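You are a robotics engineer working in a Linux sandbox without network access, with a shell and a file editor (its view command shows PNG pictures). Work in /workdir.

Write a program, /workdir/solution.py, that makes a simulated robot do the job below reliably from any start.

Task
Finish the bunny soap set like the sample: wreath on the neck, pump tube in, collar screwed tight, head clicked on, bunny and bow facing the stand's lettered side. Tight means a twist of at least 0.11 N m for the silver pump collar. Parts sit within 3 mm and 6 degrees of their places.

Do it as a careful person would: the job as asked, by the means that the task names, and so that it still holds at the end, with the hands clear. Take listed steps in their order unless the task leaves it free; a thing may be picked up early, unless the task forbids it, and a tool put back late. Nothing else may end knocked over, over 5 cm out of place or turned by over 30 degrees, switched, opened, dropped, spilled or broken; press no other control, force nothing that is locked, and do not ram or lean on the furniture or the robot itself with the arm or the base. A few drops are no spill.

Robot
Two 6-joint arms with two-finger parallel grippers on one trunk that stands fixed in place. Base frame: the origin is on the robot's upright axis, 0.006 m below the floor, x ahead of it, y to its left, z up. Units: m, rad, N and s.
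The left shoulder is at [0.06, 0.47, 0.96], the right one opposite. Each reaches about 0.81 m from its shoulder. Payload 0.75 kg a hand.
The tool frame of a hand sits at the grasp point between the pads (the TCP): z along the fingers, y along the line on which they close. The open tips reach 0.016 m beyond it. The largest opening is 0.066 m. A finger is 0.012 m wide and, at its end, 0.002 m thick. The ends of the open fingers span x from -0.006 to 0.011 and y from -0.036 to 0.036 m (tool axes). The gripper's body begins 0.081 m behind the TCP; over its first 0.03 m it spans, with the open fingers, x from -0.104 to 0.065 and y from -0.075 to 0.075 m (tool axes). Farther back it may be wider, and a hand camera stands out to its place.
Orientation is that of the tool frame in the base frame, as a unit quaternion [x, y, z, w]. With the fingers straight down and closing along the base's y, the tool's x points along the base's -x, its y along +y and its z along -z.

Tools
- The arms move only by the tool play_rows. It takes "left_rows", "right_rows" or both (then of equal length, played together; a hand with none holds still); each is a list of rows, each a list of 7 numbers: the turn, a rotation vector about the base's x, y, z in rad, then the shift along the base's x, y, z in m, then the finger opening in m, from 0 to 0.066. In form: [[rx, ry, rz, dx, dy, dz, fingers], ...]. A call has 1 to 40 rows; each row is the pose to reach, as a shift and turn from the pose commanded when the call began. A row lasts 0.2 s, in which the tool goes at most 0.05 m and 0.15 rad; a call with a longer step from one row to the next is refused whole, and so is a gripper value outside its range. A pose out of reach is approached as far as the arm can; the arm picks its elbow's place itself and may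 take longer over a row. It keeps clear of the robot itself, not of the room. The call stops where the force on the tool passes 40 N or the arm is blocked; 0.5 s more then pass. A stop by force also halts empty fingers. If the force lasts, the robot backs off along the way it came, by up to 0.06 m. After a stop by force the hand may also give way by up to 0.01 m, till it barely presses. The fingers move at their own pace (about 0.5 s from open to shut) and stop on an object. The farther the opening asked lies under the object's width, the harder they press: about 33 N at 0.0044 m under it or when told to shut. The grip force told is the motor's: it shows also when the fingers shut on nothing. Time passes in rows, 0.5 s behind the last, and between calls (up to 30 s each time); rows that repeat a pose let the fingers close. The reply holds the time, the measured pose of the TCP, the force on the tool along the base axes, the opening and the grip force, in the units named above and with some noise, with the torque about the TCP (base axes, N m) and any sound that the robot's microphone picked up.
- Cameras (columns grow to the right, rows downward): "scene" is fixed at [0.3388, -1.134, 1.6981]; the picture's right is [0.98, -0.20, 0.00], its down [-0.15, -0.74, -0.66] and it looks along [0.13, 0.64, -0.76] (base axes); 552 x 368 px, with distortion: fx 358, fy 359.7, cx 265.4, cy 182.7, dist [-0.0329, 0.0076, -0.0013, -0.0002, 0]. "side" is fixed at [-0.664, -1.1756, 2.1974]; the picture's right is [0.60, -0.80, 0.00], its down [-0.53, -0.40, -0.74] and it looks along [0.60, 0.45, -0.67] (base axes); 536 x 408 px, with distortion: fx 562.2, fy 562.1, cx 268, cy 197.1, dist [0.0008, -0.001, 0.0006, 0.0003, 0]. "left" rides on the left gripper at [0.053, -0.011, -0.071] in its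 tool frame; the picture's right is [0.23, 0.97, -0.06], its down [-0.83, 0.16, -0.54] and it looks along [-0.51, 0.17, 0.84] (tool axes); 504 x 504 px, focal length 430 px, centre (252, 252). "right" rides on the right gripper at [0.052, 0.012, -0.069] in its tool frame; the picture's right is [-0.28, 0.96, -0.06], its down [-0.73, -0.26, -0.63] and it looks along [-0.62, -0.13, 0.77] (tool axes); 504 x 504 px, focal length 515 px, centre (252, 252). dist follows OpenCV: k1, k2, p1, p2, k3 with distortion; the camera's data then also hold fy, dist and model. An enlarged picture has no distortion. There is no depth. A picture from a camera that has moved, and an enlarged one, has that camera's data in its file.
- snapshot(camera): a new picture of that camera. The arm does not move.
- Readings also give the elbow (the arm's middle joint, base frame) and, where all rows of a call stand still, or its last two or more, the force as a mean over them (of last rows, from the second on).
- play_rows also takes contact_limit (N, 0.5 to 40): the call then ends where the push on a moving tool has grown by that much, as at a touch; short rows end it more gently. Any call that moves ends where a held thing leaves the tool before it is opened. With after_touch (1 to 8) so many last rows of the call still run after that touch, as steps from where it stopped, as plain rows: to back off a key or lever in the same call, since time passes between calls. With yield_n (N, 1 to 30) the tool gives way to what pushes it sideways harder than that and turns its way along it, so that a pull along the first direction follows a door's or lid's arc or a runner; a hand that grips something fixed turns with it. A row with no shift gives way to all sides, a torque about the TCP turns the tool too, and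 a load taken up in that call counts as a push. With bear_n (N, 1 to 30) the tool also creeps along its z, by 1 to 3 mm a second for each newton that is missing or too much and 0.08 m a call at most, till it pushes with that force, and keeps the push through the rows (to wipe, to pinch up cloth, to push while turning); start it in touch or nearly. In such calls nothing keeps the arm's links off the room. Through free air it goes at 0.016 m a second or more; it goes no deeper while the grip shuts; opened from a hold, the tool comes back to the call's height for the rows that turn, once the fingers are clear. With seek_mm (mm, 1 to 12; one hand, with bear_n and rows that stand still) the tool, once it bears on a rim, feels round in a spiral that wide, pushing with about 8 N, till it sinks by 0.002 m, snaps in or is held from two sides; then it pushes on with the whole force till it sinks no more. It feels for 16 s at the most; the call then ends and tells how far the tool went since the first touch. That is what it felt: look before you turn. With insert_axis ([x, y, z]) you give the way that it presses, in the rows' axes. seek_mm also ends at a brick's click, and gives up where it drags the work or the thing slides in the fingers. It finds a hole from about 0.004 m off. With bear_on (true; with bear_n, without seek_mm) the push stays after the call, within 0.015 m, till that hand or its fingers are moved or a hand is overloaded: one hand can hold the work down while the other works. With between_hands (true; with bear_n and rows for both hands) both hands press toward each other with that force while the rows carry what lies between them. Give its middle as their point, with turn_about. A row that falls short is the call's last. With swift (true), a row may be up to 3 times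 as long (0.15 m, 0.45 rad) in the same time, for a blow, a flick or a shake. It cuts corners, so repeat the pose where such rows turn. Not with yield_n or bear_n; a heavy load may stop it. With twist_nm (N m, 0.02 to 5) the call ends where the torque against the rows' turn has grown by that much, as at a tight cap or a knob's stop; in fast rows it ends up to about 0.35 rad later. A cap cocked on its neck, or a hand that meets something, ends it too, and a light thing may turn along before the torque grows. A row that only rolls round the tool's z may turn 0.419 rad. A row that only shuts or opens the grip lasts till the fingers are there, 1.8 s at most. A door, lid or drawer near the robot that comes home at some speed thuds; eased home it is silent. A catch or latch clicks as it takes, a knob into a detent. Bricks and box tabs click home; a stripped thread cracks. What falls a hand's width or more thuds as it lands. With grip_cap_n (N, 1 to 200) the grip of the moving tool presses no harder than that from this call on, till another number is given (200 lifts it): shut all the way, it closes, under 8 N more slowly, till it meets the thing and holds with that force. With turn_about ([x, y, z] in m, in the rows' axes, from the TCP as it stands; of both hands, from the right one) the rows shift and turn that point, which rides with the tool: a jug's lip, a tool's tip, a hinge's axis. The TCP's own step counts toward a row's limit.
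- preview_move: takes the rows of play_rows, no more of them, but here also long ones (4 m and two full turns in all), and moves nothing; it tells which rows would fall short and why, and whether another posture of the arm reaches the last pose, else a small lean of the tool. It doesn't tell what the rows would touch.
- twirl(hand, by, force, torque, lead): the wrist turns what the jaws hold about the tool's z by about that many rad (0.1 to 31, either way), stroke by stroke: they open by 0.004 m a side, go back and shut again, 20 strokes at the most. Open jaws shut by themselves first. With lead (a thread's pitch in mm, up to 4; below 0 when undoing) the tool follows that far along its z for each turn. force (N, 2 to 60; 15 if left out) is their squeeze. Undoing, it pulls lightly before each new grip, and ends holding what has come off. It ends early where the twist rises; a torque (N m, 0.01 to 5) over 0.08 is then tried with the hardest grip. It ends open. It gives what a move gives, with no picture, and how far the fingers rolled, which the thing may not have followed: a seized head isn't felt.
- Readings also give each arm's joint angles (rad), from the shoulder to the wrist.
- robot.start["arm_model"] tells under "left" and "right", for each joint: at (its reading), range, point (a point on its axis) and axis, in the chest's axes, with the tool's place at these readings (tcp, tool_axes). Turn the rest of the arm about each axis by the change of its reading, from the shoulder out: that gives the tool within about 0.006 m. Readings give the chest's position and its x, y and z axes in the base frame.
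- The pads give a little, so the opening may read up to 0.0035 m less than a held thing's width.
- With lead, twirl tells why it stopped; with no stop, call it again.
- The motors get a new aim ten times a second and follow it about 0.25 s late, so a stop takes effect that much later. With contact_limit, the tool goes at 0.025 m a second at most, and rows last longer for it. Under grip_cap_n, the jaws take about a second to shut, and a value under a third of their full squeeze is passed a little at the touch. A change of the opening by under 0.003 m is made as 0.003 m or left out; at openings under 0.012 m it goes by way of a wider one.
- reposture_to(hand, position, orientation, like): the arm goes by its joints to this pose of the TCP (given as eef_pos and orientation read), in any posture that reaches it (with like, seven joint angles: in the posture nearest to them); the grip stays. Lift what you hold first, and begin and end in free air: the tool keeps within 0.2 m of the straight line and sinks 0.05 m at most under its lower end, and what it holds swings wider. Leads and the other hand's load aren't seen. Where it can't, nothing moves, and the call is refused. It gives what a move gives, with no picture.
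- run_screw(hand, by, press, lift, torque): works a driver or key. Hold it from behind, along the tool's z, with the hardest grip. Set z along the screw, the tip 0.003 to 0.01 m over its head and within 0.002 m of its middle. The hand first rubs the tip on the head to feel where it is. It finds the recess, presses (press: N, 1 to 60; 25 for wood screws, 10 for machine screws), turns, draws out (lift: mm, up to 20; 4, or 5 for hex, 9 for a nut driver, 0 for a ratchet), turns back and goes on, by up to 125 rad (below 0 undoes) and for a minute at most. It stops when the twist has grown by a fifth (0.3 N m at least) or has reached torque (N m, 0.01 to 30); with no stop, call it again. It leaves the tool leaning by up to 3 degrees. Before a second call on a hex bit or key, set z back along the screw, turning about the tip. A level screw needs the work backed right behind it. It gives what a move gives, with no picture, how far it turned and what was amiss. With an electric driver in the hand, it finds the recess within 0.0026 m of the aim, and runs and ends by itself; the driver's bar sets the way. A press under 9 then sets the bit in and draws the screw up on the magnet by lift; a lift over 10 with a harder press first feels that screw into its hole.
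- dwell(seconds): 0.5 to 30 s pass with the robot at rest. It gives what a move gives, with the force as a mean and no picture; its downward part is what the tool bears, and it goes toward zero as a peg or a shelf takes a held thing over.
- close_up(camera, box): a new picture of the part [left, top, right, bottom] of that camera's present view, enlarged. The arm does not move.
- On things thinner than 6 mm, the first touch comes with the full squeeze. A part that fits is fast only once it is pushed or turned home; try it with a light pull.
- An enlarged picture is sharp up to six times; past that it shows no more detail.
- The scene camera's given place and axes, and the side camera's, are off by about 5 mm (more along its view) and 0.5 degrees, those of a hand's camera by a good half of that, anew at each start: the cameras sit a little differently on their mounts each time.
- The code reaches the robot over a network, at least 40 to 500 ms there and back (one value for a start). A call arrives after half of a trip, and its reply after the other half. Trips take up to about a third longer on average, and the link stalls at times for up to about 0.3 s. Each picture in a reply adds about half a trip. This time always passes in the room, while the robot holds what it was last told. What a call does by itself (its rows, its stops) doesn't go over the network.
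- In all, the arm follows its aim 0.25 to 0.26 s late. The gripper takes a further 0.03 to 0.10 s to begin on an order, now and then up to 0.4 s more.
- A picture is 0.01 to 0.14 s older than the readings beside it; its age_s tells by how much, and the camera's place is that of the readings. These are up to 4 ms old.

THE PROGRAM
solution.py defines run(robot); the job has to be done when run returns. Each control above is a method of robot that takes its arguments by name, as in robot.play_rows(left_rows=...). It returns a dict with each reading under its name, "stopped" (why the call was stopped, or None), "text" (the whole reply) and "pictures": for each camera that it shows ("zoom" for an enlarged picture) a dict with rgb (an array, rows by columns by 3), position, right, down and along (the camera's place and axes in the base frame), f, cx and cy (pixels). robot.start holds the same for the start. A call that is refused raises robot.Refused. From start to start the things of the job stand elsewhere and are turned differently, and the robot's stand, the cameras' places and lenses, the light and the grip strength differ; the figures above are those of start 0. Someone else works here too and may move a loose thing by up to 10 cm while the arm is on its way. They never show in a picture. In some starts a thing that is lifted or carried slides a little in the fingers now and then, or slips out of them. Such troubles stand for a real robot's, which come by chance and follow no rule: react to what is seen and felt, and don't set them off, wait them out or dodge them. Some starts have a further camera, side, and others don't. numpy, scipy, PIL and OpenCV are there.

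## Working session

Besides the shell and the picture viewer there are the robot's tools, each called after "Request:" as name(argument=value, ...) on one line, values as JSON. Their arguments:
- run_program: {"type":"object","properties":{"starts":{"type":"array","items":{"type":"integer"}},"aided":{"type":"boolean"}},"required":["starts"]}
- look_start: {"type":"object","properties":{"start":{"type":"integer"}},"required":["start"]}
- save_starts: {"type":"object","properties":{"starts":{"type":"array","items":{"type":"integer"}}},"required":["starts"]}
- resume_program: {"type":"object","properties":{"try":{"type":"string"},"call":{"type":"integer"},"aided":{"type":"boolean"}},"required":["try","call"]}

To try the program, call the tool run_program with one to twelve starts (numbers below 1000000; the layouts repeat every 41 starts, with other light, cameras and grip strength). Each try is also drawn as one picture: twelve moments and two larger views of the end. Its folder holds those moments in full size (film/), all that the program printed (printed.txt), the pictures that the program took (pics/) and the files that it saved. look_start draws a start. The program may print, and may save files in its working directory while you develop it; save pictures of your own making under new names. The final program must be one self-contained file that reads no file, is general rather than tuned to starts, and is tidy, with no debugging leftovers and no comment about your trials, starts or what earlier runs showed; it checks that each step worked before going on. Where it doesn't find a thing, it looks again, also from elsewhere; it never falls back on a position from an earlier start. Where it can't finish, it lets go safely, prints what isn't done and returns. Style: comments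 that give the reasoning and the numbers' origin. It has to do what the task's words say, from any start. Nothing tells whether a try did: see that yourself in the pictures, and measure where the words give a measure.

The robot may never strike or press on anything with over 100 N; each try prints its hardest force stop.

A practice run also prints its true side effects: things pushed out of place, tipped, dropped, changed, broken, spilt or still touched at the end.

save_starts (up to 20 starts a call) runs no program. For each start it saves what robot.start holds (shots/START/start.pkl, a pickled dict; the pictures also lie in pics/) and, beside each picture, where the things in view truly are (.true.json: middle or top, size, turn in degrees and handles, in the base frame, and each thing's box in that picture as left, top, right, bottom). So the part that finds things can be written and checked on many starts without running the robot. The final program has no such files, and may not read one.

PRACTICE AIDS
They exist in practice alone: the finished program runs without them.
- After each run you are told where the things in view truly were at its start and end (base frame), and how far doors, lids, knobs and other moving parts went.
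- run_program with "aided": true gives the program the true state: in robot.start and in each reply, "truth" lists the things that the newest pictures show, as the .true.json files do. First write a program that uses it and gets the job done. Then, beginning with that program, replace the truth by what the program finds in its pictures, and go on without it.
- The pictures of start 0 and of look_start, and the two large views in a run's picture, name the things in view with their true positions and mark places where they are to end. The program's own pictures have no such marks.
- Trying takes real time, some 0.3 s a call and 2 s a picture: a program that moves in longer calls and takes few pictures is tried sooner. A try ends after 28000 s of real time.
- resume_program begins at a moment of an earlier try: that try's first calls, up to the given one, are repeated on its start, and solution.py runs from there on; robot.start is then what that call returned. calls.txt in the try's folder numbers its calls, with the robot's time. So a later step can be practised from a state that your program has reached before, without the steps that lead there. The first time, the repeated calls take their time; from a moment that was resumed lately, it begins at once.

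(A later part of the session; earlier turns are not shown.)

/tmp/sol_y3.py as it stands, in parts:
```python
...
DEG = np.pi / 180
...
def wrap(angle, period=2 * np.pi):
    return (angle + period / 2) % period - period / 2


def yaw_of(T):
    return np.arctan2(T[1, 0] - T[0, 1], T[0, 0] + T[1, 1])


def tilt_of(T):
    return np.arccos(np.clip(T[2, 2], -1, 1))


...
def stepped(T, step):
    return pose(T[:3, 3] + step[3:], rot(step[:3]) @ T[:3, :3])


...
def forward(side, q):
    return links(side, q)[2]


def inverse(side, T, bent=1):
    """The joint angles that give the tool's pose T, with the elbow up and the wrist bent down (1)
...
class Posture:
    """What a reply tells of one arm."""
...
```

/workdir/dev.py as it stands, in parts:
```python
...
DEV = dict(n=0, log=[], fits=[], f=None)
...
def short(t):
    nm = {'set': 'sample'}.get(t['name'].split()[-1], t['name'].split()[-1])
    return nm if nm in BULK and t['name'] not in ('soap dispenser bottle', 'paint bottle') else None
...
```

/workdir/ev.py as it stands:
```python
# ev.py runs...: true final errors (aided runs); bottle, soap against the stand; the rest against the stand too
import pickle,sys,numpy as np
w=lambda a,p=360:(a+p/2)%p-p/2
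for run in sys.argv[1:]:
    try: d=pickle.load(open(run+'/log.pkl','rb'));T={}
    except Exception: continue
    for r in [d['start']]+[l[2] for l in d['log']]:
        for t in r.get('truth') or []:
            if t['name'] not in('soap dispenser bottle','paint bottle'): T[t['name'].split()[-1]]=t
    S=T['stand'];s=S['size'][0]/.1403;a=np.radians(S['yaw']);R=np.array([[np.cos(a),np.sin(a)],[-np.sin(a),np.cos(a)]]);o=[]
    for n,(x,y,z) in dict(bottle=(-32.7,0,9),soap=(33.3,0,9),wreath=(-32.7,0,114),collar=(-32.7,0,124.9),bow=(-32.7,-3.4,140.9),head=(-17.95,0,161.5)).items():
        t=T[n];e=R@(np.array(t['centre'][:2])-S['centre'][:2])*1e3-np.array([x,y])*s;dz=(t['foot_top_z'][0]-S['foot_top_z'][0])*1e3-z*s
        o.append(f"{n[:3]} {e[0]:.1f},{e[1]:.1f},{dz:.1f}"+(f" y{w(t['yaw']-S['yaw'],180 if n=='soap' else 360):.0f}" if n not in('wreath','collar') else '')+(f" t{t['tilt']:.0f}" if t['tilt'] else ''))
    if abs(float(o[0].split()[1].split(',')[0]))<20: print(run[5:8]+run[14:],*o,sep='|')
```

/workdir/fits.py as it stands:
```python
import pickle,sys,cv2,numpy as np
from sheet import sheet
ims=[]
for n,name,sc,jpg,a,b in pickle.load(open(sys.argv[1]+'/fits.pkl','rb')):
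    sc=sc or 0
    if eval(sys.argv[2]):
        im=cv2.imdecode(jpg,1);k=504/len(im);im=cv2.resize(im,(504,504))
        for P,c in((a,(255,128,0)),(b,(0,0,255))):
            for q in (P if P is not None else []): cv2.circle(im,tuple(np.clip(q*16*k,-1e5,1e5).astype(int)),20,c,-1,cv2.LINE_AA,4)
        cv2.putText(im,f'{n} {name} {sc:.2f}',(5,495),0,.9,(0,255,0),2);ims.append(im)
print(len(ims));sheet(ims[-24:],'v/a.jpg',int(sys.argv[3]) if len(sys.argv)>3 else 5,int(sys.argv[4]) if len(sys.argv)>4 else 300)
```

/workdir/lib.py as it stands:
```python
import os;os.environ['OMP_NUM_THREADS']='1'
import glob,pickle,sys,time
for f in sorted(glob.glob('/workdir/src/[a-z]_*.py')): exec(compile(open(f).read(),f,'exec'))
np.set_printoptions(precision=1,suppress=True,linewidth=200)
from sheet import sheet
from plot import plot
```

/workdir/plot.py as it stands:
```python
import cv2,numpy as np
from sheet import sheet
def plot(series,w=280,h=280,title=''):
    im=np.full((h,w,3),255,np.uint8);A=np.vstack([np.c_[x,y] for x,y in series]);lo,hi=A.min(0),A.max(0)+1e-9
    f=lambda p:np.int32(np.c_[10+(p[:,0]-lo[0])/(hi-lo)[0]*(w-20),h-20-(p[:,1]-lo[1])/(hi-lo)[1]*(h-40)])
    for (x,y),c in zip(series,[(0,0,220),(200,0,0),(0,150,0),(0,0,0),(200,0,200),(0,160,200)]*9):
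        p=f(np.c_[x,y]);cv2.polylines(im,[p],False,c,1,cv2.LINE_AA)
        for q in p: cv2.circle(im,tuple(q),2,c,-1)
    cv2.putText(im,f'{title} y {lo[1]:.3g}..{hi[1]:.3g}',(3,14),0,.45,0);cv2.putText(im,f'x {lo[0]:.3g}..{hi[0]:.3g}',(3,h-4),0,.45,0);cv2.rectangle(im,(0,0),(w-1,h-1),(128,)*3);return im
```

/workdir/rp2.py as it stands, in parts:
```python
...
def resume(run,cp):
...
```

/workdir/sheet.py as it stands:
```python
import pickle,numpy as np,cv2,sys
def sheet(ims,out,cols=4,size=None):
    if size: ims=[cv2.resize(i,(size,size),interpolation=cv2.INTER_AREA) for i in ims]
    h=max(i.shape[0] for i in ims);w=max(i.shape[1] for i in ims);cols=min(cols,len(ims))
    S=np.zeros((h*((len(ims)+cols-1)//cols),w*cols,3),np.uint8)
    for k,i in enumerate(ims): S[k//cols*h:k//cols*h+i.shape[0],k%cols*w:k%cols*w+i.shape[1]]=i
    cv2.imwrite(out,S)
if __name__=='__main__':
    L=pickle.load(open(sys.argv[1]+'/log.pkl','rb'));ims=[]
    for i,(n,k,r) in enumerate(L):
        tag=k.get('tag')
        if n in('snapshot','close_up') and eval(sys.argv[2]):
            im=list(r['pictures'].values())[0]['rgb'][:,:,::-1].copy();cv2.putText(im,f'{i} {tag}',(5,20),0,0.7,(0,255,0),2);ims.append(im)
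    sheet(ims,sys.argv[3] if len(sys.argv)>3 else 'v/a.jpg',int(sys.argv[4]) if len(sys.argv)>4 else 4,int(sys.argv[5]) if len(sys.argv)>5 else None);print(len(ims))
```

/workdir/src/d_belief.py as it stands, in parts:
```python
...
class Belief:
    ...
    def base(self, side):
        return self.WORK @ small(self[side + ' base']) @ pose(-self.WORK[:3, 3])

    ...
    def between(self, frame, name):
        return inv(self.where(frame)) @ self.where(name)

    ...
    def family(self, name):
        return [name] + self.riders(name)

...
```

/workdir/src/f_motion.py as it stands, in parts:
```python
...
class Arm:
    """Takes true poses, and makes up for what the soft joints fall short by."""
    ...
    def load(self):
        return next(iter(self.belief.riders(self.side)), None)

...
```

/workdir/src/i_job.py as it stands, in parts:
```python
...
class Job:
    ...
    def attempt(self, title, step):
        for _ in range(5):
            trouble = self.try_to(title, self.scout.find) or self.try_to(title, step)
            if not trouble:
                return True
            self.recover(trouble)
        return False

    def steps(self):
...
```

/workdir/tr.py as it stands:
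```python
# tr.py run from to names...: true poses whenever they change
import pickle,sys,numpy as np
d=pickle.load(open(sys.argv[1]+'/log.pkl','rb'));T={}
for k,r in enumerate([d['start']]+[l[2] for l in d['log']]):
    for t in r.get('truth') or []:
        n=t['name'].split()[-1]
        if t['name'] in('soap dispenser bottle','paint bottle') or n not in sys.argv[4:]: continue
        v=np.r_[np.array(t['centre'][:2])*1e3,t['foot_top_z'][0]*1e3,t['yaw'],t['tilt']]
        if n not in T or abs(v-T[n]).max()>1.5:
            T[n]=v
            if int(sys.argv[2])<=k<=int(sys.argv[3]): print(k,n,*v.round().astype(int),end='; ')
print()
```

Request:
run_program(starts=[41,88,91,86,92,93,94,99], aided=true)

```text
start 41: the program ran to its end; ended at 830 s after 552 calls; force stops 0; side effects: none; picture: runs/033_start41/film.png
truly, at the start (base frame, m): marble soap stand middle [0.512, 0.01, 0.773], turned -104.0 degrees; small bunny bottle middle [0.54, 0.134, 0.824], turned 108.0 degrees; paper rose wreath middle [0.468, 0.151, 0.771], turned -148.0 degrees; white pump tube middle [0.507, 0.276, 0.842], turned 143.0 degrees; purple satin bow middle [0.383, -0.092, 0.771], turned -163.0 degrees; oval guest soap middle [0.418, -0.035, 0.775], turned 36.0 degrees; silver pump collar middle [0.402, 0.157, 0.773], turned -159.0 degrees; silver pump head middle [0.346, -0.249, 0.774], turned 128.0 degrees; sample soap set middle [0.464, -0.21, 0.859], turned -97.0 degrees; tall pump holder middle [0.507, 0.276, 0.821], turned -107.0 degrees; flat paintbrush middle [0.647, -0.218, 0.769], turned 27.0 degrees
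truly, at the end (base frame, m): marble soap stand middle [0.512, 0.01, 0.773], turned -104.0 degrees; small bunny bottle middle [0.519, 0.041, 0.833], turned -106.0 degrees; paper rose wreath middle [0.519, 0.04, 0.876], turned -59.0 degrees; white pump tube middle [0.519, 0.041, 0.856], turned -84.0 degrees; purple satin bow middle [0.518, 0.037, 0.902], turned -24.0 degrees; oval guest soap middle [0.504, -0.021, 0.783], turned 76.0 degrees; silver pump collar middle [0.519, 0.041, 0.889], turned 23.0 degrees; silver pump head middle [0.515, 0.028, 0.923], turned -107.0 degrees; sample soap set middle [0.464, -0.21, 0.859], turned -97.0 degrees; tall pump holder middle [0.507, 0.276, 0.821], turned -107.0 degrees; flat paintbrush middle [0.647, -0.218, 0.769], turned 27.0 degrees; scalloped paper plate middle [0.704, 0.127, 0.811], turned -70.0 degrees; glitter jar lid middle [0.602, 0.531, 0.874], turned -45.0 degrees; wrapped napkin pack middle [0.735, 0.137, 0.812], turned -69.0 degrees; glitter jar middle [0.602, 0.531, 0.821], turned -45.0 degrees; gel pen cap middle [0.765, 0.083, 0.771], turned 89.0 degrees
The soap set is finished.

start 88: the program ran to its end; ended at 953 s after 576 calls; force stops 0; side effects: none; picture: runs/033_start88/film.png
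truly, at the start (base frame, m): marble soap stand middle [0.5, 0.062, 0.769], turned -80.0 degrees; small bunny bottle middle [0.405, 0.314, 0.824], turned -57.0 degrees; paper rose wreath middle [0.376, 0.058, 0.767], turned 175.0 degrees; white pump tube middle [0.477, 0.224, 0.843], turned -69.0 degrees; purple satin bow middle [0.369, 0.141, 0.768], turned 0.0 degrees; oval guest soap middle [0.383, -0.02, 0.771], turned 59.0 degrees; silver pump collar middle [0.416, -0.202, 0.769], turned -165.0 degrees; silver pump head middle [0.357, -0.115, 0.77], turned -133.0 degrees; sample soap set middle [0.496, -0.154, 0.862], turned -89.0 degrees; tall pump holder middle [0.477, 0.224, 0.821], turned -99.0 degrees; glitter jar lid middle [0.476, 0.505, 0.871], turned -49.0 degrees; scalloped paper plate middle [0.663, 0.209, 0.812], turned -64.0 degrees; sealed sequin box middle [0.587, 0.364, 0.777], turned -76.0 degrees; flat paintbrush middle [0.702, -0.091, 0.766], turned -13.0 degrees
truly, at the end (base frame, m): marble soap stand middle [0.5, 0.062, 0.769], turned -80.0 degrees; small bunny bottle middle [0.494, 0.095, 0.833], turned -81.0 degrees; paper rose wreath middle [0.495, 0.095, 0.88], turned -163.0 degrees; white pump tube middle [0.493, 0.094, 0.858], turned 116.0 degrees; purple satin bow middle [0.49, 0.094, 0.908], turned -80.0 degrees; oval guest soap middle [0.507, 0.03, 0.78], turned -79.0 degrees; silver pump collar middle [0.494, 0.095, 0.893], turned -165.0 degrees; silver pump head middle [0.496, 0.08, 0.931], turned -80.0 degrees; sample soap set middle [0.496, -0.154, 0.862], turned -89.0 degrees; tall pump holder middle [0.477, 0.224, 0.821], turned -99.0 degrees; glitter jar middle [0.476, 0.505, 0.818], turned -49.0 degrees; paint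 bottle cap middle [0.626, 0.51, 0.995], turned -6.0 degrees; paint bottle middle [0.626, 0.51, 0.95], turned -6.0 degrees; scalloped paper plate middle [0.663, 0.209, 0.812], turned -64.0 degrees; sealed sequin box middle [0.587, 0.364, 0.777], turned -76.0 degrees; flat paintbrush middle [0.702, -0.091, 0.766], turned -13.0 degrees
The soap set is finished.

start 91: the program ran to its end; ended at 994 s after 561 calls; force stops 0; side effects: none; picture: runs/033_start91/film.png
truly, at the start (base frame, m): marble soap stand middle [0.518, -0.072, 0.763], turned -105.0 degrees; small bunny bottle middle [0.494, 0.066, 0.819], turned -162.0 degrees; paper rose wreath middle [0.425, 0.107, 0.761], turned -90.0 degrees; white pump tube middle [0.407, 0.207, 0.838], turned -37.0 degrees; purple satin bow middle [0.338, -0.302, 0.762], turned -143.0 degrees; oval guest soap middle [0.406, 0.018, 0.765], turned 51.0 degrees; silver pump collar middle [0.384, -0.105, 0.763], turned 55.0 degrees; silver pump head middle [0.346, -0.206, 0.764], turned -29.0 degrees; tall pump holder middle [0.407, 0.207, 0.816], turned -113.0 degrees; sample soap set middle [0.465, -0.296, 0.857], turned -85.0 degrees; scalloped paper plate middle [0.689, 0.061, 0.803], turned -73.0 degrees; wrapped napkin pack middle [0.718, 0.068, 0.802], turned -72.0 degrees; sealed sequin box middle [0.665, 0.245, 0.77], turned -138.0 degrees; black plastic tray middle [0.665, 0.245, 0.761], turned -138.0 degrees; flat paintbrush middle [0.665, -0.278, 0.759], turned 7.0 degrees
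truly, at the end (base frame, m): marble soap stand middle [0.518, -0.073, 0.763], turned -105.0 degrees; small bunny bottle middle [0.526, -0.041, 0.828], turned -103.0 degrees; paper rose wreath middle [0.526, -0.04, 0.875], turned -60.0 degrees; white pump tube middle [0.526, -0.04, 0.853], turned 171.0 degrees; purple satin bow middle [0.523, -0.04, 0.904], turned -103.0 degrees; oval guest soap middle [0.508, -0.106, 0.774], turned 75.0 degrees; silver pump collar middle [0.526, -0.041, 0.889], turned 142.0 degrees; silver pump head middle [0.522, -0.055, 0.927], turned -104.0 degrees; sample soap set middle [0.465, -0.296, 0.857], turned -85.0 degrees; tall pump holder middle [0.407, 0.207, 0.816], turned -113.0 degrees; glitter jar lid middle [0.566, 0.466, 0.865], turned -120.0 degrees; glitter jar middle [0.566, 0.466, 0.812], turned -120.0 degrees; scalloped paper plate middle [0.689, 0.061, 0.803], turned -73.0 degrees; flat paintbrush middle [0.665, -0.278, 0.759], turned 7.0 degrees; paint bottle cap middle [0.697, 0.364, 0.989], turned -23.0 degrees; wrapped napkin pack middle [0.718, 0.068, 0.802], turned -72.0 degrees
The soap set is finished.

start 86: the program ran to its end; ended at 1027 s after 674 calls; force stops 0; side effects: none; picture: runs/033_start86/film.png
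truly, at the start (base frame, m): marble soap stand middle [0.507, 0.114, 0.766], turned -21.0 degrees; small bunny bottle middle [0.367, 0.227, 0.824], turned -58.0 degrees; paper rose wreath middle [0.285, 0.253, 0.763], turned -26.0 degrees; white pump tube middle [0.361, 0.394, 0.843], turned -2.0 degrees; purple satin bow middle [0.357, 0.024, 0.764], turned -58.0 degrees; oval guest soap middle [0.35, -0.057, 0.768], turned 9.0 degrees; silver pump collar middle [0.316, 0.182, 0.766], turned -88.0 degrees; silver pump head middle [0.341, 0.112, 0.767], turned -85.0 degrees; tall pump holder middle [0.361, 0.394, 0.821], turned -94.0 degrees; sample soap set middle [0.442, -0.094, 0.864], turned -87.0 degrees; glitter jar lid middle [0.389, 0.628, 0.869], turned -116.0 degrees; sealed sequin box middle [0.515, 0.45, 0.774], turned -124.0 degrees; black plastic tray middle [0.515, 0.45, 0.763], turned -124.0 degrees; glitter jar middle [0.389, 0.628, 0.815], turned -116.0 degrees; scalloped paper plate middle [0.612, 0.291, 0.805], turned -61.0 degrees; paint bottle cap middle [0.579, 0.632, 0.991], turned -12.0 degrees
truly, at the end (base frame, m): marble soap stand middle [0.507, 0.112, 0.766], turned -23.0 degrees; small bunny bottle middle [0.476, 0.125, 0.834], turned -21.0 degrees; paper rose wreath middle [0.476, 0.126, 0.883], turned 32.0 degrees; white pump tube middle [0.476, 0.125, 0.859], turned -105.0 degrees; purple satin bow middle [0.474, 0.122, 0.912], turned -21.0 degrees; oval guest soap middle [0.54, 0.1, 0.778], turned -23.0 degrees; silver pump collar middle [0.476, 0.125, 0.897], turned 125.0 degrees; silver pump head middle [0.49, 0.12, 0.937], turned -20.0 degrees; tall pump holder middle [0.361, 0.394, 0.821], turned -94.0 degrees; scalloped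 paper plate middle [0.612, 0.291, 0.805], turned -61.0 degrees; sample soap set middle [0.442, -0.094, 0.864], turned -87.0 degrees; wrapped napkin pack middle [0.638, 0.304, 0.804], turned -60.0 degrees; sealed sequin box middle [0.515, 0.45, 0.774], turned -124.0 degrees; black plastic tray middle [0.515, 0.45, 0.763], turned -124.0 degrees; flat paintbrush middle [0.682, -0.022, 0.761], turned -11.0 degrees; glitter jar lid middle [0.389, 0.628, 0.869], turned -116.0 degrees
truly, parts that move: white craft case lid turns from 0 (shut) to 105 (open) degrees: -0 at the start, -0 to -0 on the way, -0 at the end
head on: the head is not to be seen where it should be
all parts in their places: the left arm can't get there
The soap set is finished.

start 92: the program ran to its end; ended at 710 s after 510 calls; force stops 0; side effects: none; picture: runs/033_start92/film.png
truly, at the start (base frame, m): marble soap stand middle [0.443, -0.016, 0.763], turned -85.0 degrees; small bunny bottle middle [0.396, 0.236, 0.816], turned -91.0 degrees; paper rose wreath middle [0.325, 0.152, 0.76], turned -143.0 degrees; white pump tube middle [0.421, 0.138, 0.834], turned -80.0 degrees; purple satin bow middle [0.304, 0.069, 0.761], turned 98.0 degrees; oval guest soap middle [0.345, 0.017, 0.765], turned -75.0 degrees; silver pump collar middle [0.323, -0.123, 0.763], turned 24.0 degrees; silver pump head middle [0.322, -0.036, 0.764], turned -167.0 degrees; sample soap set middle [0.443, -0.22, 0.853], turned -73.0 degrees; tall pump holder middle [0.421, 0.138, 0.813], turned -71.0 degrees; scalloped paper plate middle [0.628, 0.14, 0.802], turned -65.0 degrees; glitter jar lid middle [0.47, 0.469, 0.876], turned -99.0 degrees; sealed sequin box middle [0.55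, 0.34, 0.77], turned -71.0 degrees; flat paintbrush middle [0.613, -0.248, 0.759], turned 30.0 degrees; black plastic tray middle [0.55, 0.34, 0.761], turned -71.0 degrees; wrapped napkin pack middle [0.66, 0.153, 0.803], turned -65.0 degrees
truly, at the end (base frame, m): marble soap stand middle [0.443, -0.016, 0.763], turned -85.0 degrees; small bunny bottle middle [0.441, 0.017, 0.825], turned -85.0 degrees; paper rose wreath middle [0.441, 0.018, 0.87], turned 102.0 degrees; white pump tube middle [0.44, 0.017, 0.849], turned 46.0 degrees; purple satin bow middle [0.437, 0.017, 0.897], turned -85.0 degrees; oval guest soap middle [0.446, -0.048, 0.774], turned -85.0 degrees; silver pump collar middle [0.441, 0.017, 0.883], turned -82.0 degrees; silver pump head middle [0.443, 0.003, 0.92], turned -79.0 degrees; sample soap set middle [0.443, -0.22, 0.853], turned -73.0 degrees; glitter jar lid middle [0.47, 0.469, 0.876], turned -99.0 degrees; tall pump holder middle [0.421, 0.138, 0.813], turned -71.0 degrees; glitter jar middle [0.47, 0.469, 0.817], turned -99.0 degrees; paint bottle cap middle [0.635, 0.454, 0.989], turned -9.0 degrees; paint bottle middle [0.635, 0.454, 0.944], turned -9.0 degrees; sealed sequin box middle [0.55, 0.34, 0.77], turned -71.0 degrees; black plastic tray middle [0.55, 0.34, 0.761], turned -71.0 degrees
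The soap set is finished.

start 93: the program ran to its end; ended at 887 s after 578 calls; force stops 0; side effects: none; picture: runs/033_start93/film.png
truly, at the start (base frame, m): marble soap stand middle [0.456, -0.111, 0.775], turned 7.0 degrees; small bunny bottle middle [0.446, 0.202, 0.827], turned 81.0 degrees; paper rose wreath middle [0.421, 0.12, 0.773], turned -97.0 degrees; white pump tube middle [0.536, 0.114, 0.844], turned -21.0 degrees; purple satin bow middle [0.508, -0.011, 0.774], turned 3.0 degrees; oval guest soap middle [0.409, -0.235, 0.777], turned 100.0 degrees; silver pump collar middle [0.414, 0.046, 0.775], turned -107.0 degrees; silver pump head middle [0.466, 0.064, 0.776], turned 173.0 degrees; sample soap set middle [0.49, -0.258, 0.862], turned -99.0 degrees; tall pump holder middle [0.563, 0.116, 0.824], turned -105.0 degrees; flat paintbrush middle [0.685, -0.32, 0.771], turned 20.0 degrees; scalloped paper plate middle [0.713, 0.067, 0.816], turned -73.0 degrees; glitter jar middle [0.599, 0.385, 0.83], turned -96.0 degrees
truly, at the end (base frame, m): marble soap stand middle [0.456, -0.111, 0.775], turned 7.0 degrees; small bunny bottle middle [0.424, -0.114, 0.835], turned 7.0 degrees; paper rose wreath middle [0.424, -0.114, 0.879], turned 60.0 degrees; white pump tube middle [0.424, -0.115, 0.858], turned -130.0 degrees; purple satin bow middle [0.424, -0.118, 0.905], turned 6.0 degrees; oval guest soap middle [0.486, -0.107, 0.785], turned -172.0 degrees; silver pump collar middle [0.424, -0.114, 0.892], turned -113.0 degrees; silver pump head middle [0.438, -0.113, 0.927], turned 6.0 degrees; tall pump holder middle [0.563, 0.115, 0.824], turned -105.0 degrees; sample soap set middle [0.49, -0.258, 0.862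], turned -99.0 degrees; scalloped paper plate middle [0.713, 0.067, 0.816], turned -73.0 degrees; wrapped napkin pack middle [0.741, 0.074, 0.815], turned -72.0 degrees
The soap set is finished.

start 94: the program ran to its end; ended at 1021 s after 621 calls; force stops 0; side effects: none; picture: runs/033_start94/film.png
truly, at the start (base frame, m): marble soap stand middle [0.488, 0.07, 0.772], turned -111.0 degrees; small bunny bottle middle [0.411, 0.329, 0.823], turned -57.0 degrees; paper rose wreath middle [0.358, 0.097, 0.769], turned 180.0 degrees; white pump tube middle [0.44, 0.221, 0.841], turned -71.0 degrees; purple satin bow middle [0.316, -0.148, 0.77], turned -162.0 degrees; oval guest soap middle [0.39, 0.003, 0.773], turned -36.0 degrees; silver pump collar middle [0.338, 0.181, 0.772], turned -63.0 degrees; silver pump head middle [0.327, 0.013, 0.772], turned 58.0 degrees; tall pump holder middle [0.44, 0.221, 0.82], turned -87.0 degrees; sample soap set middle [0.413, -0.145, 0.858], turned -104.0 degrees; glitter jar lid middle [0.464, 0.555, 0.886], turned -78.0 degrees; scalloped paper plate middle [0.643, 0.203, 0.812], turned -68.0 degrees; wrapped napkin pack middle [0.67, 0.212, 0.81], turned -67.0 degrees; glitter jar middle [0.464, 0.555, 0.827], turned -78.0 degrees; sealed sequin box middle [0.589, 0.416, 0.78], turned -53.0 degrees; black plastic tray middle [0.589, 0.416, 0.77], turned -53.0 degrees
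truly, at the end (base frame, m): marble soap stand middle [0.488, 0.07, 0.772], turned -111.0 degrees; small bunny bottle middle [0.498, 0.099, 0.832], turned -109.0 degrees; paper rose wreath middle [0.499, 0.1, 0.875], turned 153.0 degrees; white pump tube middle [0.498, 0.099, 0.855], turned -170.0 degrees; purple satin bow middle [0.496, 0.1, 0.902], turned -111.0 degrees; oval guest soap middle [0.477, 0.041, 0.782], turned -111.0 degrees; silver pump collar middle [0.498, 0.099, 0.888], turned -31.0 degrees; silver pump head middle [0.493, 0.086, 0.924], turned -112.0 degrees; tall pump holder middle [0.44, 0.221, 0.82], turned -87.0 degrees; scalloped paper plate middle [0.643, 0.203, 0.812], turned -68.0 degrees; wrapped napkin pack middle [0.67, 0.212, 0.81], turned -67.0 degrees; sample soap set middle [0.413, -0.145, 0.858], turned -104.0 degrees; sealed sequin box middle [0.589, 0.416, 0.78], turned -53.0 degrees; black plastic tray middle [0.589, 0.416, 0.77], turned -53.0 degrees; glitter jar lid middle [0.464, 0.555, 0.886], turned -78.0 degrees; flat paintbrush middle [0.594, -0.09, 0.768], turned -13.0 degrees
The soap set is finished.

start 99: the program ran to its end; ended at 717 s after 522 calls; force stops 0; side effects: none; picture: runs/033_start99/film.png
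truly, at the start (base frame, m): marble soap stand middle [0.509, -0.004, 0.774], turned -158.0 degrees; small bunny bottle middle [0.435, 0.141, 0.83], turned -81.0 degrees; paper rose wreath middle [0.328, -0.289, 0.771], turned -73.0 degrees; white pump tube middle [0.405, 0.283, 0.849], turned -18.0 degrees; purple satin bow middle [0.337, 0.105, 0.772], turned 88.0 degrees; oval guest soap middle [0.32, -0.071, 0.776], turned 138.0 degrees; silver pump collar middle [0.338, 0.013, 0.774], turned 79.0 degrees; silver pump head middle [0.377, -0.12, 0.775], turned 108.0 degrees; tall pump holder middle [0.405, 0.283, 0.827], turned -58.0 degrees; sample soap set middle [0.46, -0.182, 0.869], turned -88.0 degrees; scalloped paper plate middle [0.624, 0.16, 0.816], turned -64.0 degrees; wrapped napkin pack middle [0.652, 0.172, 0.815], turned -63.0 degrees; gel pen cap middle [0.688, 0.126, 0.771], turned 95.0 degrees; marble paperweight middle [0.68, 0.207, 0.79], turned -88.0 degrees; sealed sequin box middle [0.574, 0.348, 0.781], turned -94.0 degrees; black plastic tray middle [0.574, 0.348, 0.771], turned -94.0 degrees
truly, at the end (base frame, m): marble soap stand middle [0.509, -0.004, 0.774], turned -158.0 degrees; small bunny bottle middle [0.539, 0.009, 0.84], turned -157.0 degrees; paper rose wreath middle [0.538, 0.009, 0.888], turned -23.0 degrees; white pump tube middle [0.539, 0.009, 0.865], turned -4.0 degrees; purple satin bow middle [0.537, 0.012, 0.916], turned -156.0 degrees; oval guest soap middle [0.478, -0.016, 0.785], turned -157.0 degrees; silver pump collar middle [0.539, 0.009, 0.901], turned -107.0 degrees; silver pump head middle [0.525, 0.003, 0.94], turned -157.0 degrees; sample soap set middle [0.46, -0.182, 0.869], turned -88.0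 degrees; tall pump holder middle [0.405, 0.283, 0.827], turned -58.0 degrees; paint bottle cap middle [0.569, 0.49, 0.999], turned -23.0 degrees; paint bottle middle [0.569, 0.49, 0.955], turned -23.0 degrees; glitter jar lid middle [0.462, 0.559, 0.881], turned -40.0 degrees; flat paintbrush middle [0.63, -0.189, 0.77], turned -28.0 degrees; paint bottle cap middle [0.623, 0.483, 0.999], turned 14.0 degrees; scalloped paper plate middle [0.624, 0.16, 0.816], turned -64.0 degrees
The soap set is finished.
```

```bash
cd /workdir && python3 ev.py runs/033_*; python3 tr.py runs/033_start41 355 600 bow bottle; awk '$1>=490' runs/033_start41/dev.txt | grep -v "^[0-9]* step\|^[0-9]* \. \|fit \(wreath\|tube\|collar\|soap\|stand\|bottle\|head\)" | cut -c1-150
```

```text
03341|bot -1.2,-0.7,0.6 y-2|soa 0.9,-0.3,0.6 y0|wre -0.3,-0.5,-0.4|col -1.2,-0.7,-0.6|bow 2.9,2.5,-0.6 y80|hea -1.4,-1.4,-1.8 y-3 t4
03386|bot 0.9,-0.1,0.5 y2|soa -0.1,1.8,0.5 y0|wre 0.5,0.8,-0.3|col 0.9,-0.1,-0.8|bow 0.2,-0.1,-0.6 y2|hea 0.2,0.7,-0.4 y3 t2
03388|bot -0.9,-0.2,0.0 y-1|soa -0.5,1.3,0.0 y1|wre -0.7,0.8,-0.8|col -0.9,-0.2,-0.6|bow -0.6,-0.9,-0.6 y0|hea -0.5,-0.8,-0.2 y0 t1
03391|bot 0.1,-0.6,-0.1 y2|soa 0.8,-1.1,-0.1 y0|wre -0.8,-0.8,-0.4|col 0.1,-0.6,-0.4|bow -0.1,-0.3,-0.6 y2|hea -0.3,-0.8,-0.5 y1 t1
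03392|bot -1.4,0.9,0.3 y0|soa -0.1,0.2,0.3 y0|wre -2.3,1.0,-0.5|col -1.4,0.9,-1.1|bow -1.7,0.2,-0.6 y0|hea -1.5,1.7,-0.6 y6 t1
03393|bot -1.4,0.9,0.5 y0|soa -1.1,0.3,0.5 y1|wre -1.4,0.9,-0.3|col -1.4,0.9,-0.5|bow -1.8,0.2,-0.6 y-1|hea -1.2,0.2,-0.9 y-1 t1
03394|bot 0.1,-1.1,0.5 y2|soa -0.3,0.1,0.5 y0|wre -1.2,-0.5,-1.3|col 0.1,-1.1,-0.5|bow -0.1,-0.1,-1.6 y0|hea 0.2,-1.1,-0.9 y-1
03399|bot 0.9,-0.8,-0.2 y1|soa -0.9,-0.5,-0.2 y1|wre 1.8,-1.2,-1.0|col 0.9,-0.8,-1.2|bow 1.6,-0.9,-1.6 y2|hea 1.0,-0.5,-1.8 y1 t1
356 bow 388 66 896 32 0; 357 bow 387 67 891 32 0; 358 bow 388 67 888 32 0; 402 bottle 387 71 765 32 2; 402 bow 390 70 887 33 2; 403 bottle 386 70 765 31 0; 403 bow 388 67 888 32 0; 411 bottle 387 72 765 31 0; 411 bow 389 70 888 33 0; 490 bottle 386 71 797 32 0; 490 bow 388 69 919 33 0; 492 bottle 386 72 810 32 0; 492 bow 388 69 932 33 0; 493 bottle 508 43 809 -117 10; 493 bow 494 39 932 -36 10; 494 bottle 516 36 812 -104 3; 494 bow 516 36 935 -23 3; 495 bottle 519 36 798 -104 4; 495 bow 517 36 922 -22 4; 503 bottle 522 39 799 -105 1; 503 bow 520 37 922 -23 1; 504 bottle 517 42 780 -104 1; 504 bow 516 38 902 -22 1; 509 bottle 519 40 781 -105 0; 509 bow 517 36 903 -23 0; 512 bottle 518 39 775 -106 1; 512 bow 516 36 897 -24 1; 513 bottle 520 39 776 -106 1; 513 bow 518 36 899 -24 1; 514 bottle 519 41 774 -106 0; 514 bow 518 37 896 -24 0; 
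491 fit bow 0.67 chi 1 0.7d 0.4mm
491 fit bow 0.67 chi 1 0.7d 0.4mm
491 > place (left bottle stand 0)
498 < view ([524.6  36.8 793.1] (stand soap bottle wreath tube collar bow head) 0.9599) = right
499 fit bow 0.08 chi 5 0.8d 0.7mm
499 fit bow 0.30 chi 21 3.1d 2.6mm
505 fit bow 0.20 chi 0 0.4d 0.1mm
505 fit bow 0.04 chi 9 2.5d 1.7mm
511 trim 4.5 3 0.3 q3 0.78
514 < sink ([524.5  47.7 932.4]) = 0.0003889
514 < sink ([524.5  47.7 932.4]) = 0.0003889
514 > release (left stand)
517 fit bow 0.20 chi 1 0.4d 0.2mm
517 < error (bottle) = (0.7305 1.758)
517 < error (bottle) = (0.7305 1.758)
517 DONE bottle on the stand ('stand', 0.512, 0.01, 0.765, -104.0, 0) ('bottle', 0.519, 0.041, 0.774, -106.0, 0)
517 CHECKPOINT all_parts_in_t
523 < view ([524.5  37.7 853.1] (bottle wreath tube collar bow head) 1.047 -0.2874) = left
524 fit bow 0.18 chi 0 0.3d 0.1mm
524 fit bow 0.18 chi 0 0.4d 0.1mm
524 fit bow 0.25 chi 12 20.0d 3.0mm
525 < bunny (<<run_path>.Picture object at 0x7fba8aee0450>) = -0.00159
525 > inspect (bottle)
529 < view ([524.   38.6 783.4] (stand bottle soap wreath tube collar bow head) 0.9599 None) = right
530 < error (bottle) = (1.718 2.626)
530 < error (bottle) = (1.718 2.626)
530 < error (bottle) = (1.718 2.626)
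530 > inspect (soap)
532 < view ([508.3 -22.7 782.6] (stand bottle soap wreath tube collar bow head) 0.9599 None) = right
533 < error (soap) = (0.6147 0.3084)
533 < error (soap) = (0.6147 0.3084)
533 < error (soap) = (0.6147 0.3084)
533 > inspect (bow)
537 < view ([526.2  40.9 904.8] (bottle wreath tube collar bow head) 0.9599 None) = left
538 fit bow 0.38 chi 0 0.7d 0.8mm
538 fit bow 0.37 chi 0 0.7d 0.6mm
538 fit bow 0.38 chi 0 1.5d 0.8mm
538 < error (bow) = (1.431 1.766)
538 < error (head) = (0.8676 5.646)
540 < view ([524.2  38.7 852.5] (bottle wreath tube collar bow head) 1.047 -0.2981) = left
541 fit bow 0.18 chi 1 0.8d 0.3mm
541 fit bow 0.18 chi 1 0.8d 0.4mm
541 fit bow 0.28 chi 15 17.8d 3.8mm
542 < bunny (<<run_path>.Picture object at 0x7fba8aee06d0>) = 0.01594
542 < error (wreath) = (1.021 0.3484)
542 < error (tube) = (0.8399 0.3531)
542 < error (collar) = (0.7591 0.3665)
542 < error (bow) = (1.438 0.8783)
542 < error (head) = (0.9968 5.633)
542 > inspect (head)
544 < view ([524.2  39.4 924.6] (bottle wreath tube collar bow head) 0.9599 None) = left
545 fit bow 0.31 chi 1 1.0d 0.2mm
545 fit bow 0.32 chi 1 1.3d 0.1mm
545 fit bow 0.32 chi 0 2.4d 0.2mm
545 < error (head) = (0.9374 4.483)
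545 < error (soap) = (0.642 0.2464)
545 < error (bottle) = (1.208 1.857)
545 DONE all parts in their places ('bottle', 0.519, 0.041, 0.774, -106.0, 0)
545 > recover (None)
551 < view ([523.5  38.3 863.2] (sample stand bottle holder tube wreath soap bow collar head) 0.8727) = right
552    TRUE marble soap stand [0.512, 0.01, 0.773] -104.0 0 [0.765, 0.78]
552    TRUE small bunny bottle [0.519, 0.041, 0.833] -106.0 0 [0.774, 0.892]
552    TRUE paper rose wreath [0.519, 0.04, 0.876] -59.0 0 [0.871, 0.881]
552    TRUE white pump tube [0.519, 0.041, 0.856] -84.0 0 [0.785, 0.926]
552    TRUE purple satin bow [0.518, 0.037, 0.902] -24.0 0 [0.896, 0.908]
552    TRUE oval guest soap [0.504, -0.021, 0.783] 76.0 0 [0.774, 0.792]
552    TRUE silver pump collar [0.519, 0.041, 0.889] 23.0 0 [0.881, 0.896]
552    TRUE silver pump head [0.515, 0.028, 0.923] -107.0 4 [0.914, 0.933]
552 wall 1467.482904434204 cpu 189.20830755100002 MB 347
```

```bash
cd /workdir && python3 tr.py runs/033_start92 340 600 head bottle; awk '$1>=370' runs/033_start92/dev.txt | grep "head\|bunny\|DONE" | awk '/fit/{if($1==p){printf " |%s %s",$4,$7;next};p=$1;printf "\n%s %s %s",$1,$4,$7;next}{p=0;printf "\n%s",$0}' | cut -c1-150
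```

```text
341 head 349 191 926 -64 0; 342 head 351 189 919 -64 0; 345 head 349 190 916 -64 0; 349 head 351 189 912 -64 0; 350 head 351 189 905 -61 7; 351 head 350 190 903 -61 8; 365 bottle 345 201 755 -67 2; 365 head 353 187 908 -61 1; 368 head 351 188 908 -61 0; 369 bottle 344 202 755 -66 0; 371 head 351 188 906 -60 1; 372 head 350 189 903 -61 1; 435 bottle 343 204 792 -67 0; 435 head 350 191 938 -61 1; 437 bottle 344 204 801 -67 0; 437 head 350 191 948 -61 1; 438 bottle 442 15 797 -86 0; 438 head 444 2 944 -81 1; 447 bottle 439 17 779 -86 1; 447 head 441 2 926 -81 1; 448 bottle 438 14 772 -86 0; 448 head 440 1 919 -81 1; 453 bottle 442 18 770 -85 2; 453 head 442 2 918 -80 2; 454 head 440 1 917 -79 3; 455 bottle 441 16 770 -85 3; 456 bottle 444 15 770 -85 3; 456 head 441 -2 918 -79 3; 457 bottle 442 17 769 -85 3; 457 head 440 0 917 -79 3; 459 bottle 442 13 767 -85 2; 459 head 440 -3 915 -79 3; 461 bottle 440 16 763 -85 1; 461 head 441 0 910 -79 3; 465 head 440 -2 911 -79 3; 467 head 441 0 910 -79 3; 476 head 442 3 911 -79 1; 

375 > inspect (head )
379 < view ([343.  202.5 914.4] (bottle wreath tube collar bow head) 0.9599 None) = left
380 0.59 6.2d |0.59 6.3d |0.58 6.4d
380 < error (head) = (1.383 4.116)
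380 DONE head clicked ('bottle', 0.344, 0.202, 0.755, -66.0, 0) ('head', 0.35, 0.189, 0.902, -61.0, 1)
419 DONE soap on the stand ('stand', 0.443, -0.016, 0.755, -85.0, 0) ('bottle', 0.344, 0.202, 0.755, -66.0, 0) ('soap', 0.446, -0.048, 0.764, -85.0, 0
426 0.58 0.6d |0.58 0.5d |0.59 1.1d
429 0.61 0.5d |0.61 0.6d |0.60 0.5d
436 0.62 0.3d |0.65 0.8d
442 < view ([441.   16.5 786.3] (stand soap bottle wreath tube collar bow head) 0.9599) = right
443 0.61 0.1d |0.62 0.5d
449 0.62 0.1d |0.63 0.4d
478 0.55 1.7d
484 < view ([442.1  17.  776.8] (stand bottle soap wreath tube collar bow head) 0.9599 None) = left
485 DONE bottle on the stand ('stand', 0.443, -0.016, 0.755, -85.0, 0) ('bottle', 0.441, 0.017, 0.764, -85.0, 0)
487 < view ([443.6  17.1 849.5] (bottle wreath tube collar bow head) 1.047 0.1421) = left
488 0.41 0.1d |0.41 0.2d |0.54 8.6d
489 < bunny (<<run_path>.Picture object at 0x7ff1ceaad550>) = -0.06074
491 < view ([439.3  17.7 777.2] (stand bottle soap wreath tube collar bow head) 0.9599 None) = left
494 < view ([445.1 -47.4 777. ] (stand bottle soap wreath tube collar bow head) 0.9599 None) = left
497 < view ([445.6  20.  904.2] (bottle wreath tube collar bow head) 0.9599 None) = left
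498 0.48 2.2d |0.49 2.5d |0.61 12.5d
498 < error (head) = (1.842 5.41)
500 < view ([440.5  17.4 850.2] (bottle wreath tube collar bow head) 1.047 0.03831) = left
501 0.44 0.9d |0.42 0.7d |0.50 6.0d
502 < bunny (<<run_path>.Picture object at 0x7ff1ceaaee50>) = 0.02912
502 < error (head) = (1.805 4.168)
502 DONE all parts in their places ('bottle', 0.441, 0.017, 0.764, -85.0, 0)
509 < view ([439.5  17.8 857.6] (sample stand bottle holder tube wreath soap bow collar head) 0.8727) = right
510    TRUE small bunny bottle [0.441, 0.017, 0.825] -85.0 0 [0.764, 0.886]
510    TRUE silver pump head [0.443, 0.003, 0.92] -79.0 1 [0.911, 0.929]
```

```bash
cd /workdir && cat > t19.py <<'E'
# believed minus true yaw (rel. stand) after each look
import rp2;from rp2 import *
rp2.say=lambda *a:None
run,cp,step=sys.argv[1:4]
job,log=resume('runs/'+run,cp);B=job.belief
def truth(n):
    T={}
    for l in log[:n]:
        for t in l[2].get('truth') or []:
            if short(t): T[short(t)]=t
    return T
def errs():
    T=truth(DEV['n']);return ' '.join(f"{k[:3]} {wrap(yaw_of(B.between('stand',k))-(T[k]['yaw']-T['stand']['yaw'])*DEG)/DEG:+.1f}" for k in B.family('bottle') if k in('bottle','bow','head'))
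ol=job.eyes.look;ot=B.turn_axes;last=[0]
def l(side,*n,**k):
    r=ol(side,*n,**k)
    if 'bottle' in n: print(DEV['n'],side[0],errs(),end=' | ')
    return r
def t(*a,**k): ot(*a,**k);print(DEV['n'],'BUNNY',errs())
job.eyes.look=l;B.turn_axes=t
try:
    for s in job.steps()[int(step):]: job.attempt(*s)
except End as e: print('end',e)
E
python3 t19.py 033_start92 bow_on 5; python3 - <<'E'
from lib import *
d=pickle.load(open('runs/033_start41/log.pkl','rb'))['log']
np.set_printoptions(precision=2)
print()
for k in (491,492,493): print(k+1,len(d[k][1]['left_rows']),np.array(d[k][2]['left_joint angles']),d[k][2]['time'])
P=Posture(d[491][2],'left').read
for r in d[492][1]['left_rows'][::2]: print(inverse('left',stepped(P,np.array(r[:6])),1))
E
```

```text
273 l bot +92.2 | 274 BUNNY bot -0.6
277 l bot -0.6 | 278 BUNNY bot -0.7
297 l bot -0.8 | 300 l bot -0.5 | 306 l bot -0.5 | 319 l bot +1.7 bow -0.1 | 340 l bot +1.3 bow -0.2 | 344 l bot +1.4 bow -0.1 | 355 l bot +1.2 bow -0.2 hea -3.0 | 359 l bot +1.3 bow +0.0 hea -2.2 | 363 l bot +1.9 bow -0.0 hea +1.3 | 380 l bot +1.0 bow -0.8 hea +0.0 | 426 l bot +1.4 bow -0.7 hea +0.7 | 429 l bot +1.3 bow -0.6 hea +0.3 | 436 l bot +2.1 bow +0.2 hea +0.1 | 443 l bot +2.1 bow +0.2 hea +0.1 | 445 r bot +1.7 bow -0.8 hea +0.1 | 449 l bot +0.8 bow -0.7 hea +0.2 | 451 r bot -0.2 bow -1.6 hea -0.7 | 478 l bot +1.1 bow +3.8 hea -0.2 | 485 l bot +2.7 bow +5.2 hea +1.2 | 488 l bot +2.1 bow -0.5 hea +8.6 | 489 BUNNY bot -1.3 bow -0.5 hea +8.6
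492 l bot -1.9 bow -1.0 hea +8.1 | 495 l bot -1.3 bow -0.4 hea +8.6 | 498 l bot -3.1 bow -0.2 hea -4.6 | 501 l bot -2.8 bow +0.1 hea -3.7 | 502 BUNNY bot -1.2 bow +0.1 hea -3.7

492 2 [ 1.12  0.77  0.    0.81 -0.62  1.8  -1.26] 732.6
493 40 [0.64 0.7  0.   0.88 0.41 1.27 1.89] 741.2
494 4 [0.59 0.82 0.   0.69 0.5  1.35 2.14] 742.7
[ 1.12  0.75  0.86 -0.59  1.77 -1.15]
[ 1.11  0.7   0.92 -0.54  1.71 -0.95]
[ 1.1   0.66  0.99 -0.5   1.65 -0.76]
[ 1.1   0.62  1.04 -0.47  1.59 -0.57]
[ 1.09  0.58  1.1  -0.43  1.53 -0.39]
[ 1.07  0.54  1.14 -0.39  1.47 -0.21]
[ 1.06  0.51  1.19 -0.35  1.41 -0.03]
[ 1.04  0.49  1.23 -0.31  1.35  0.13]
[ 1.02  0.46  1.26 -0.27  1.3   0.29]
[ 1.    0.45  1.29 -0.22  1.25  0.45]
[ 0.97  0.43  1.31 -0.18  1.2   0.6 ]
[ 0.94  0.43  1.32 -0.12  1.15  0.74]
[ 0.91  0.43  1.32 -0.07  1.11  0.87]
[ 0.88  0.45  1.31 -0.    1.08  1.  ]
[0.84 0.46 1.3  0.06 1.06 1.12]
[0.81 0.48 1.28 0.13 1.04 1.24]
[0.77 0.51 1.24 0.2  1.04 1.36]
[0.73 0.54 1.2  0.27 1.05 1.48]
[0.7  0.58 1.14 0.34 1.07 1.61]
[0.66 0.63 1.07 0.41 1.09 1.74]
```

```bash
cd /workdir && python3 fits.py runs/033_start92 "n in (380,488,498) and name=='head'" 3 420; cat > t20.py <<'E'
import rp2;from rp2 import *
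rp2.say=lambda *a:None
job,log=resume('runs/033_start41','bottle_on');B=job.belief
op=Arm.plan
def p(s,goal):
    legs=op(s,goal)
    if s.load:
        G=B.between(s.side,s.load);print(job.held,[round(tilt_of(B.base(s.side)@forward(s.side,q+B[s.side+' joints'])@G)/DEG) for l in legs for q,_ in l]);sys.exit()
    return legs
Arm.plan=p
job.attempt(*job.steps()[-2])
E
python3 t20.py; grep -n "'head'" -A6 src/b_parts.py | head -30
```

```text
9
Move(cost=np.float64(1.9722330400412706), side='left', heading=np.int64(13), pitch=np.int64(1), turn=0) [0, 0, 4, 8, 11, 15, 19, 22, 25, 29, 32, 34, 37, 39, 42, 44, 46, 47, 48, 50, 50, 51, 51, 51, 51, 50, 50, 49, 47, 46, 44, 42, 40, 37, 35, 32, 29, 26, 22, 19, 15, 12, 8, 4, 0, 0]
22:         'head': ('bottle', (0, 0, 151.5)), 'soap': ('stand', (SOAP_RECESS, 0, 8.8)),
23-         'bottle': ('stand', (BOTTLE_RECESS, 0, 9.2))}
24-
25-
26-def on_belly(around, z):
27-    r, angle = np.interp(z, BELLY[:, 1], BELLY[:, 0]), around / 29
28-    return np.stack([r * np.sin(angle), -r * np.cos(angle), z], -1)
--
61:    'head': Shape(
62-        [(Turned([(11.1, 0), (11.1, 15.3), (9.5, 17.7)]), .2),
63-         (Placed(Turned([(2.55, 10), (2.55, 36)]), pose((0, 0, 14.9), (0, 92.4 * DEG, 0))), .6)],
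64-        [(ring(9.5, 17.7), 1)]),
65-    'soap': Shape(
66-        [(Turned(smooth([(20, 0), (23.7, 1.5), (25.1, 4), (25, 10), (25.1, 16), (22.9, 18.5), (22, 20)]),
67-                 oval=.709), 1)],
--
82:      for name in ('wreath', 'collar', 'bow', 'head')])
83-
84-
85-def drum(r, bottom, top, x=0.):
86-    return x, 0, r, r, r, bottom, top
87-
88-
--
97:    'head': [drum(11.1, 0, 18), (22, 0, 19, 3, 3, 10, 18)],
98-    'soap': [(0, 0, 25, 17.7, 17.7, 0, 20)],
99-    'stand': [(0, 0, 70, 38, 12, 0, STAND_TOP)],
100-    'holder': [(0, 0, 20, 20, 1, 0, HOLDER_TOP), (0, 0, 34, 34, 1, 0, 4)],
101-    'sample': [(0, 0, 75, 43, 1, 0, 38), (33, 0, 25, 18, 18, 0, 51), drum(30, 0, 177, -33),
102-               (-18, 0, 27, 12, 12, 0, 201)],
```

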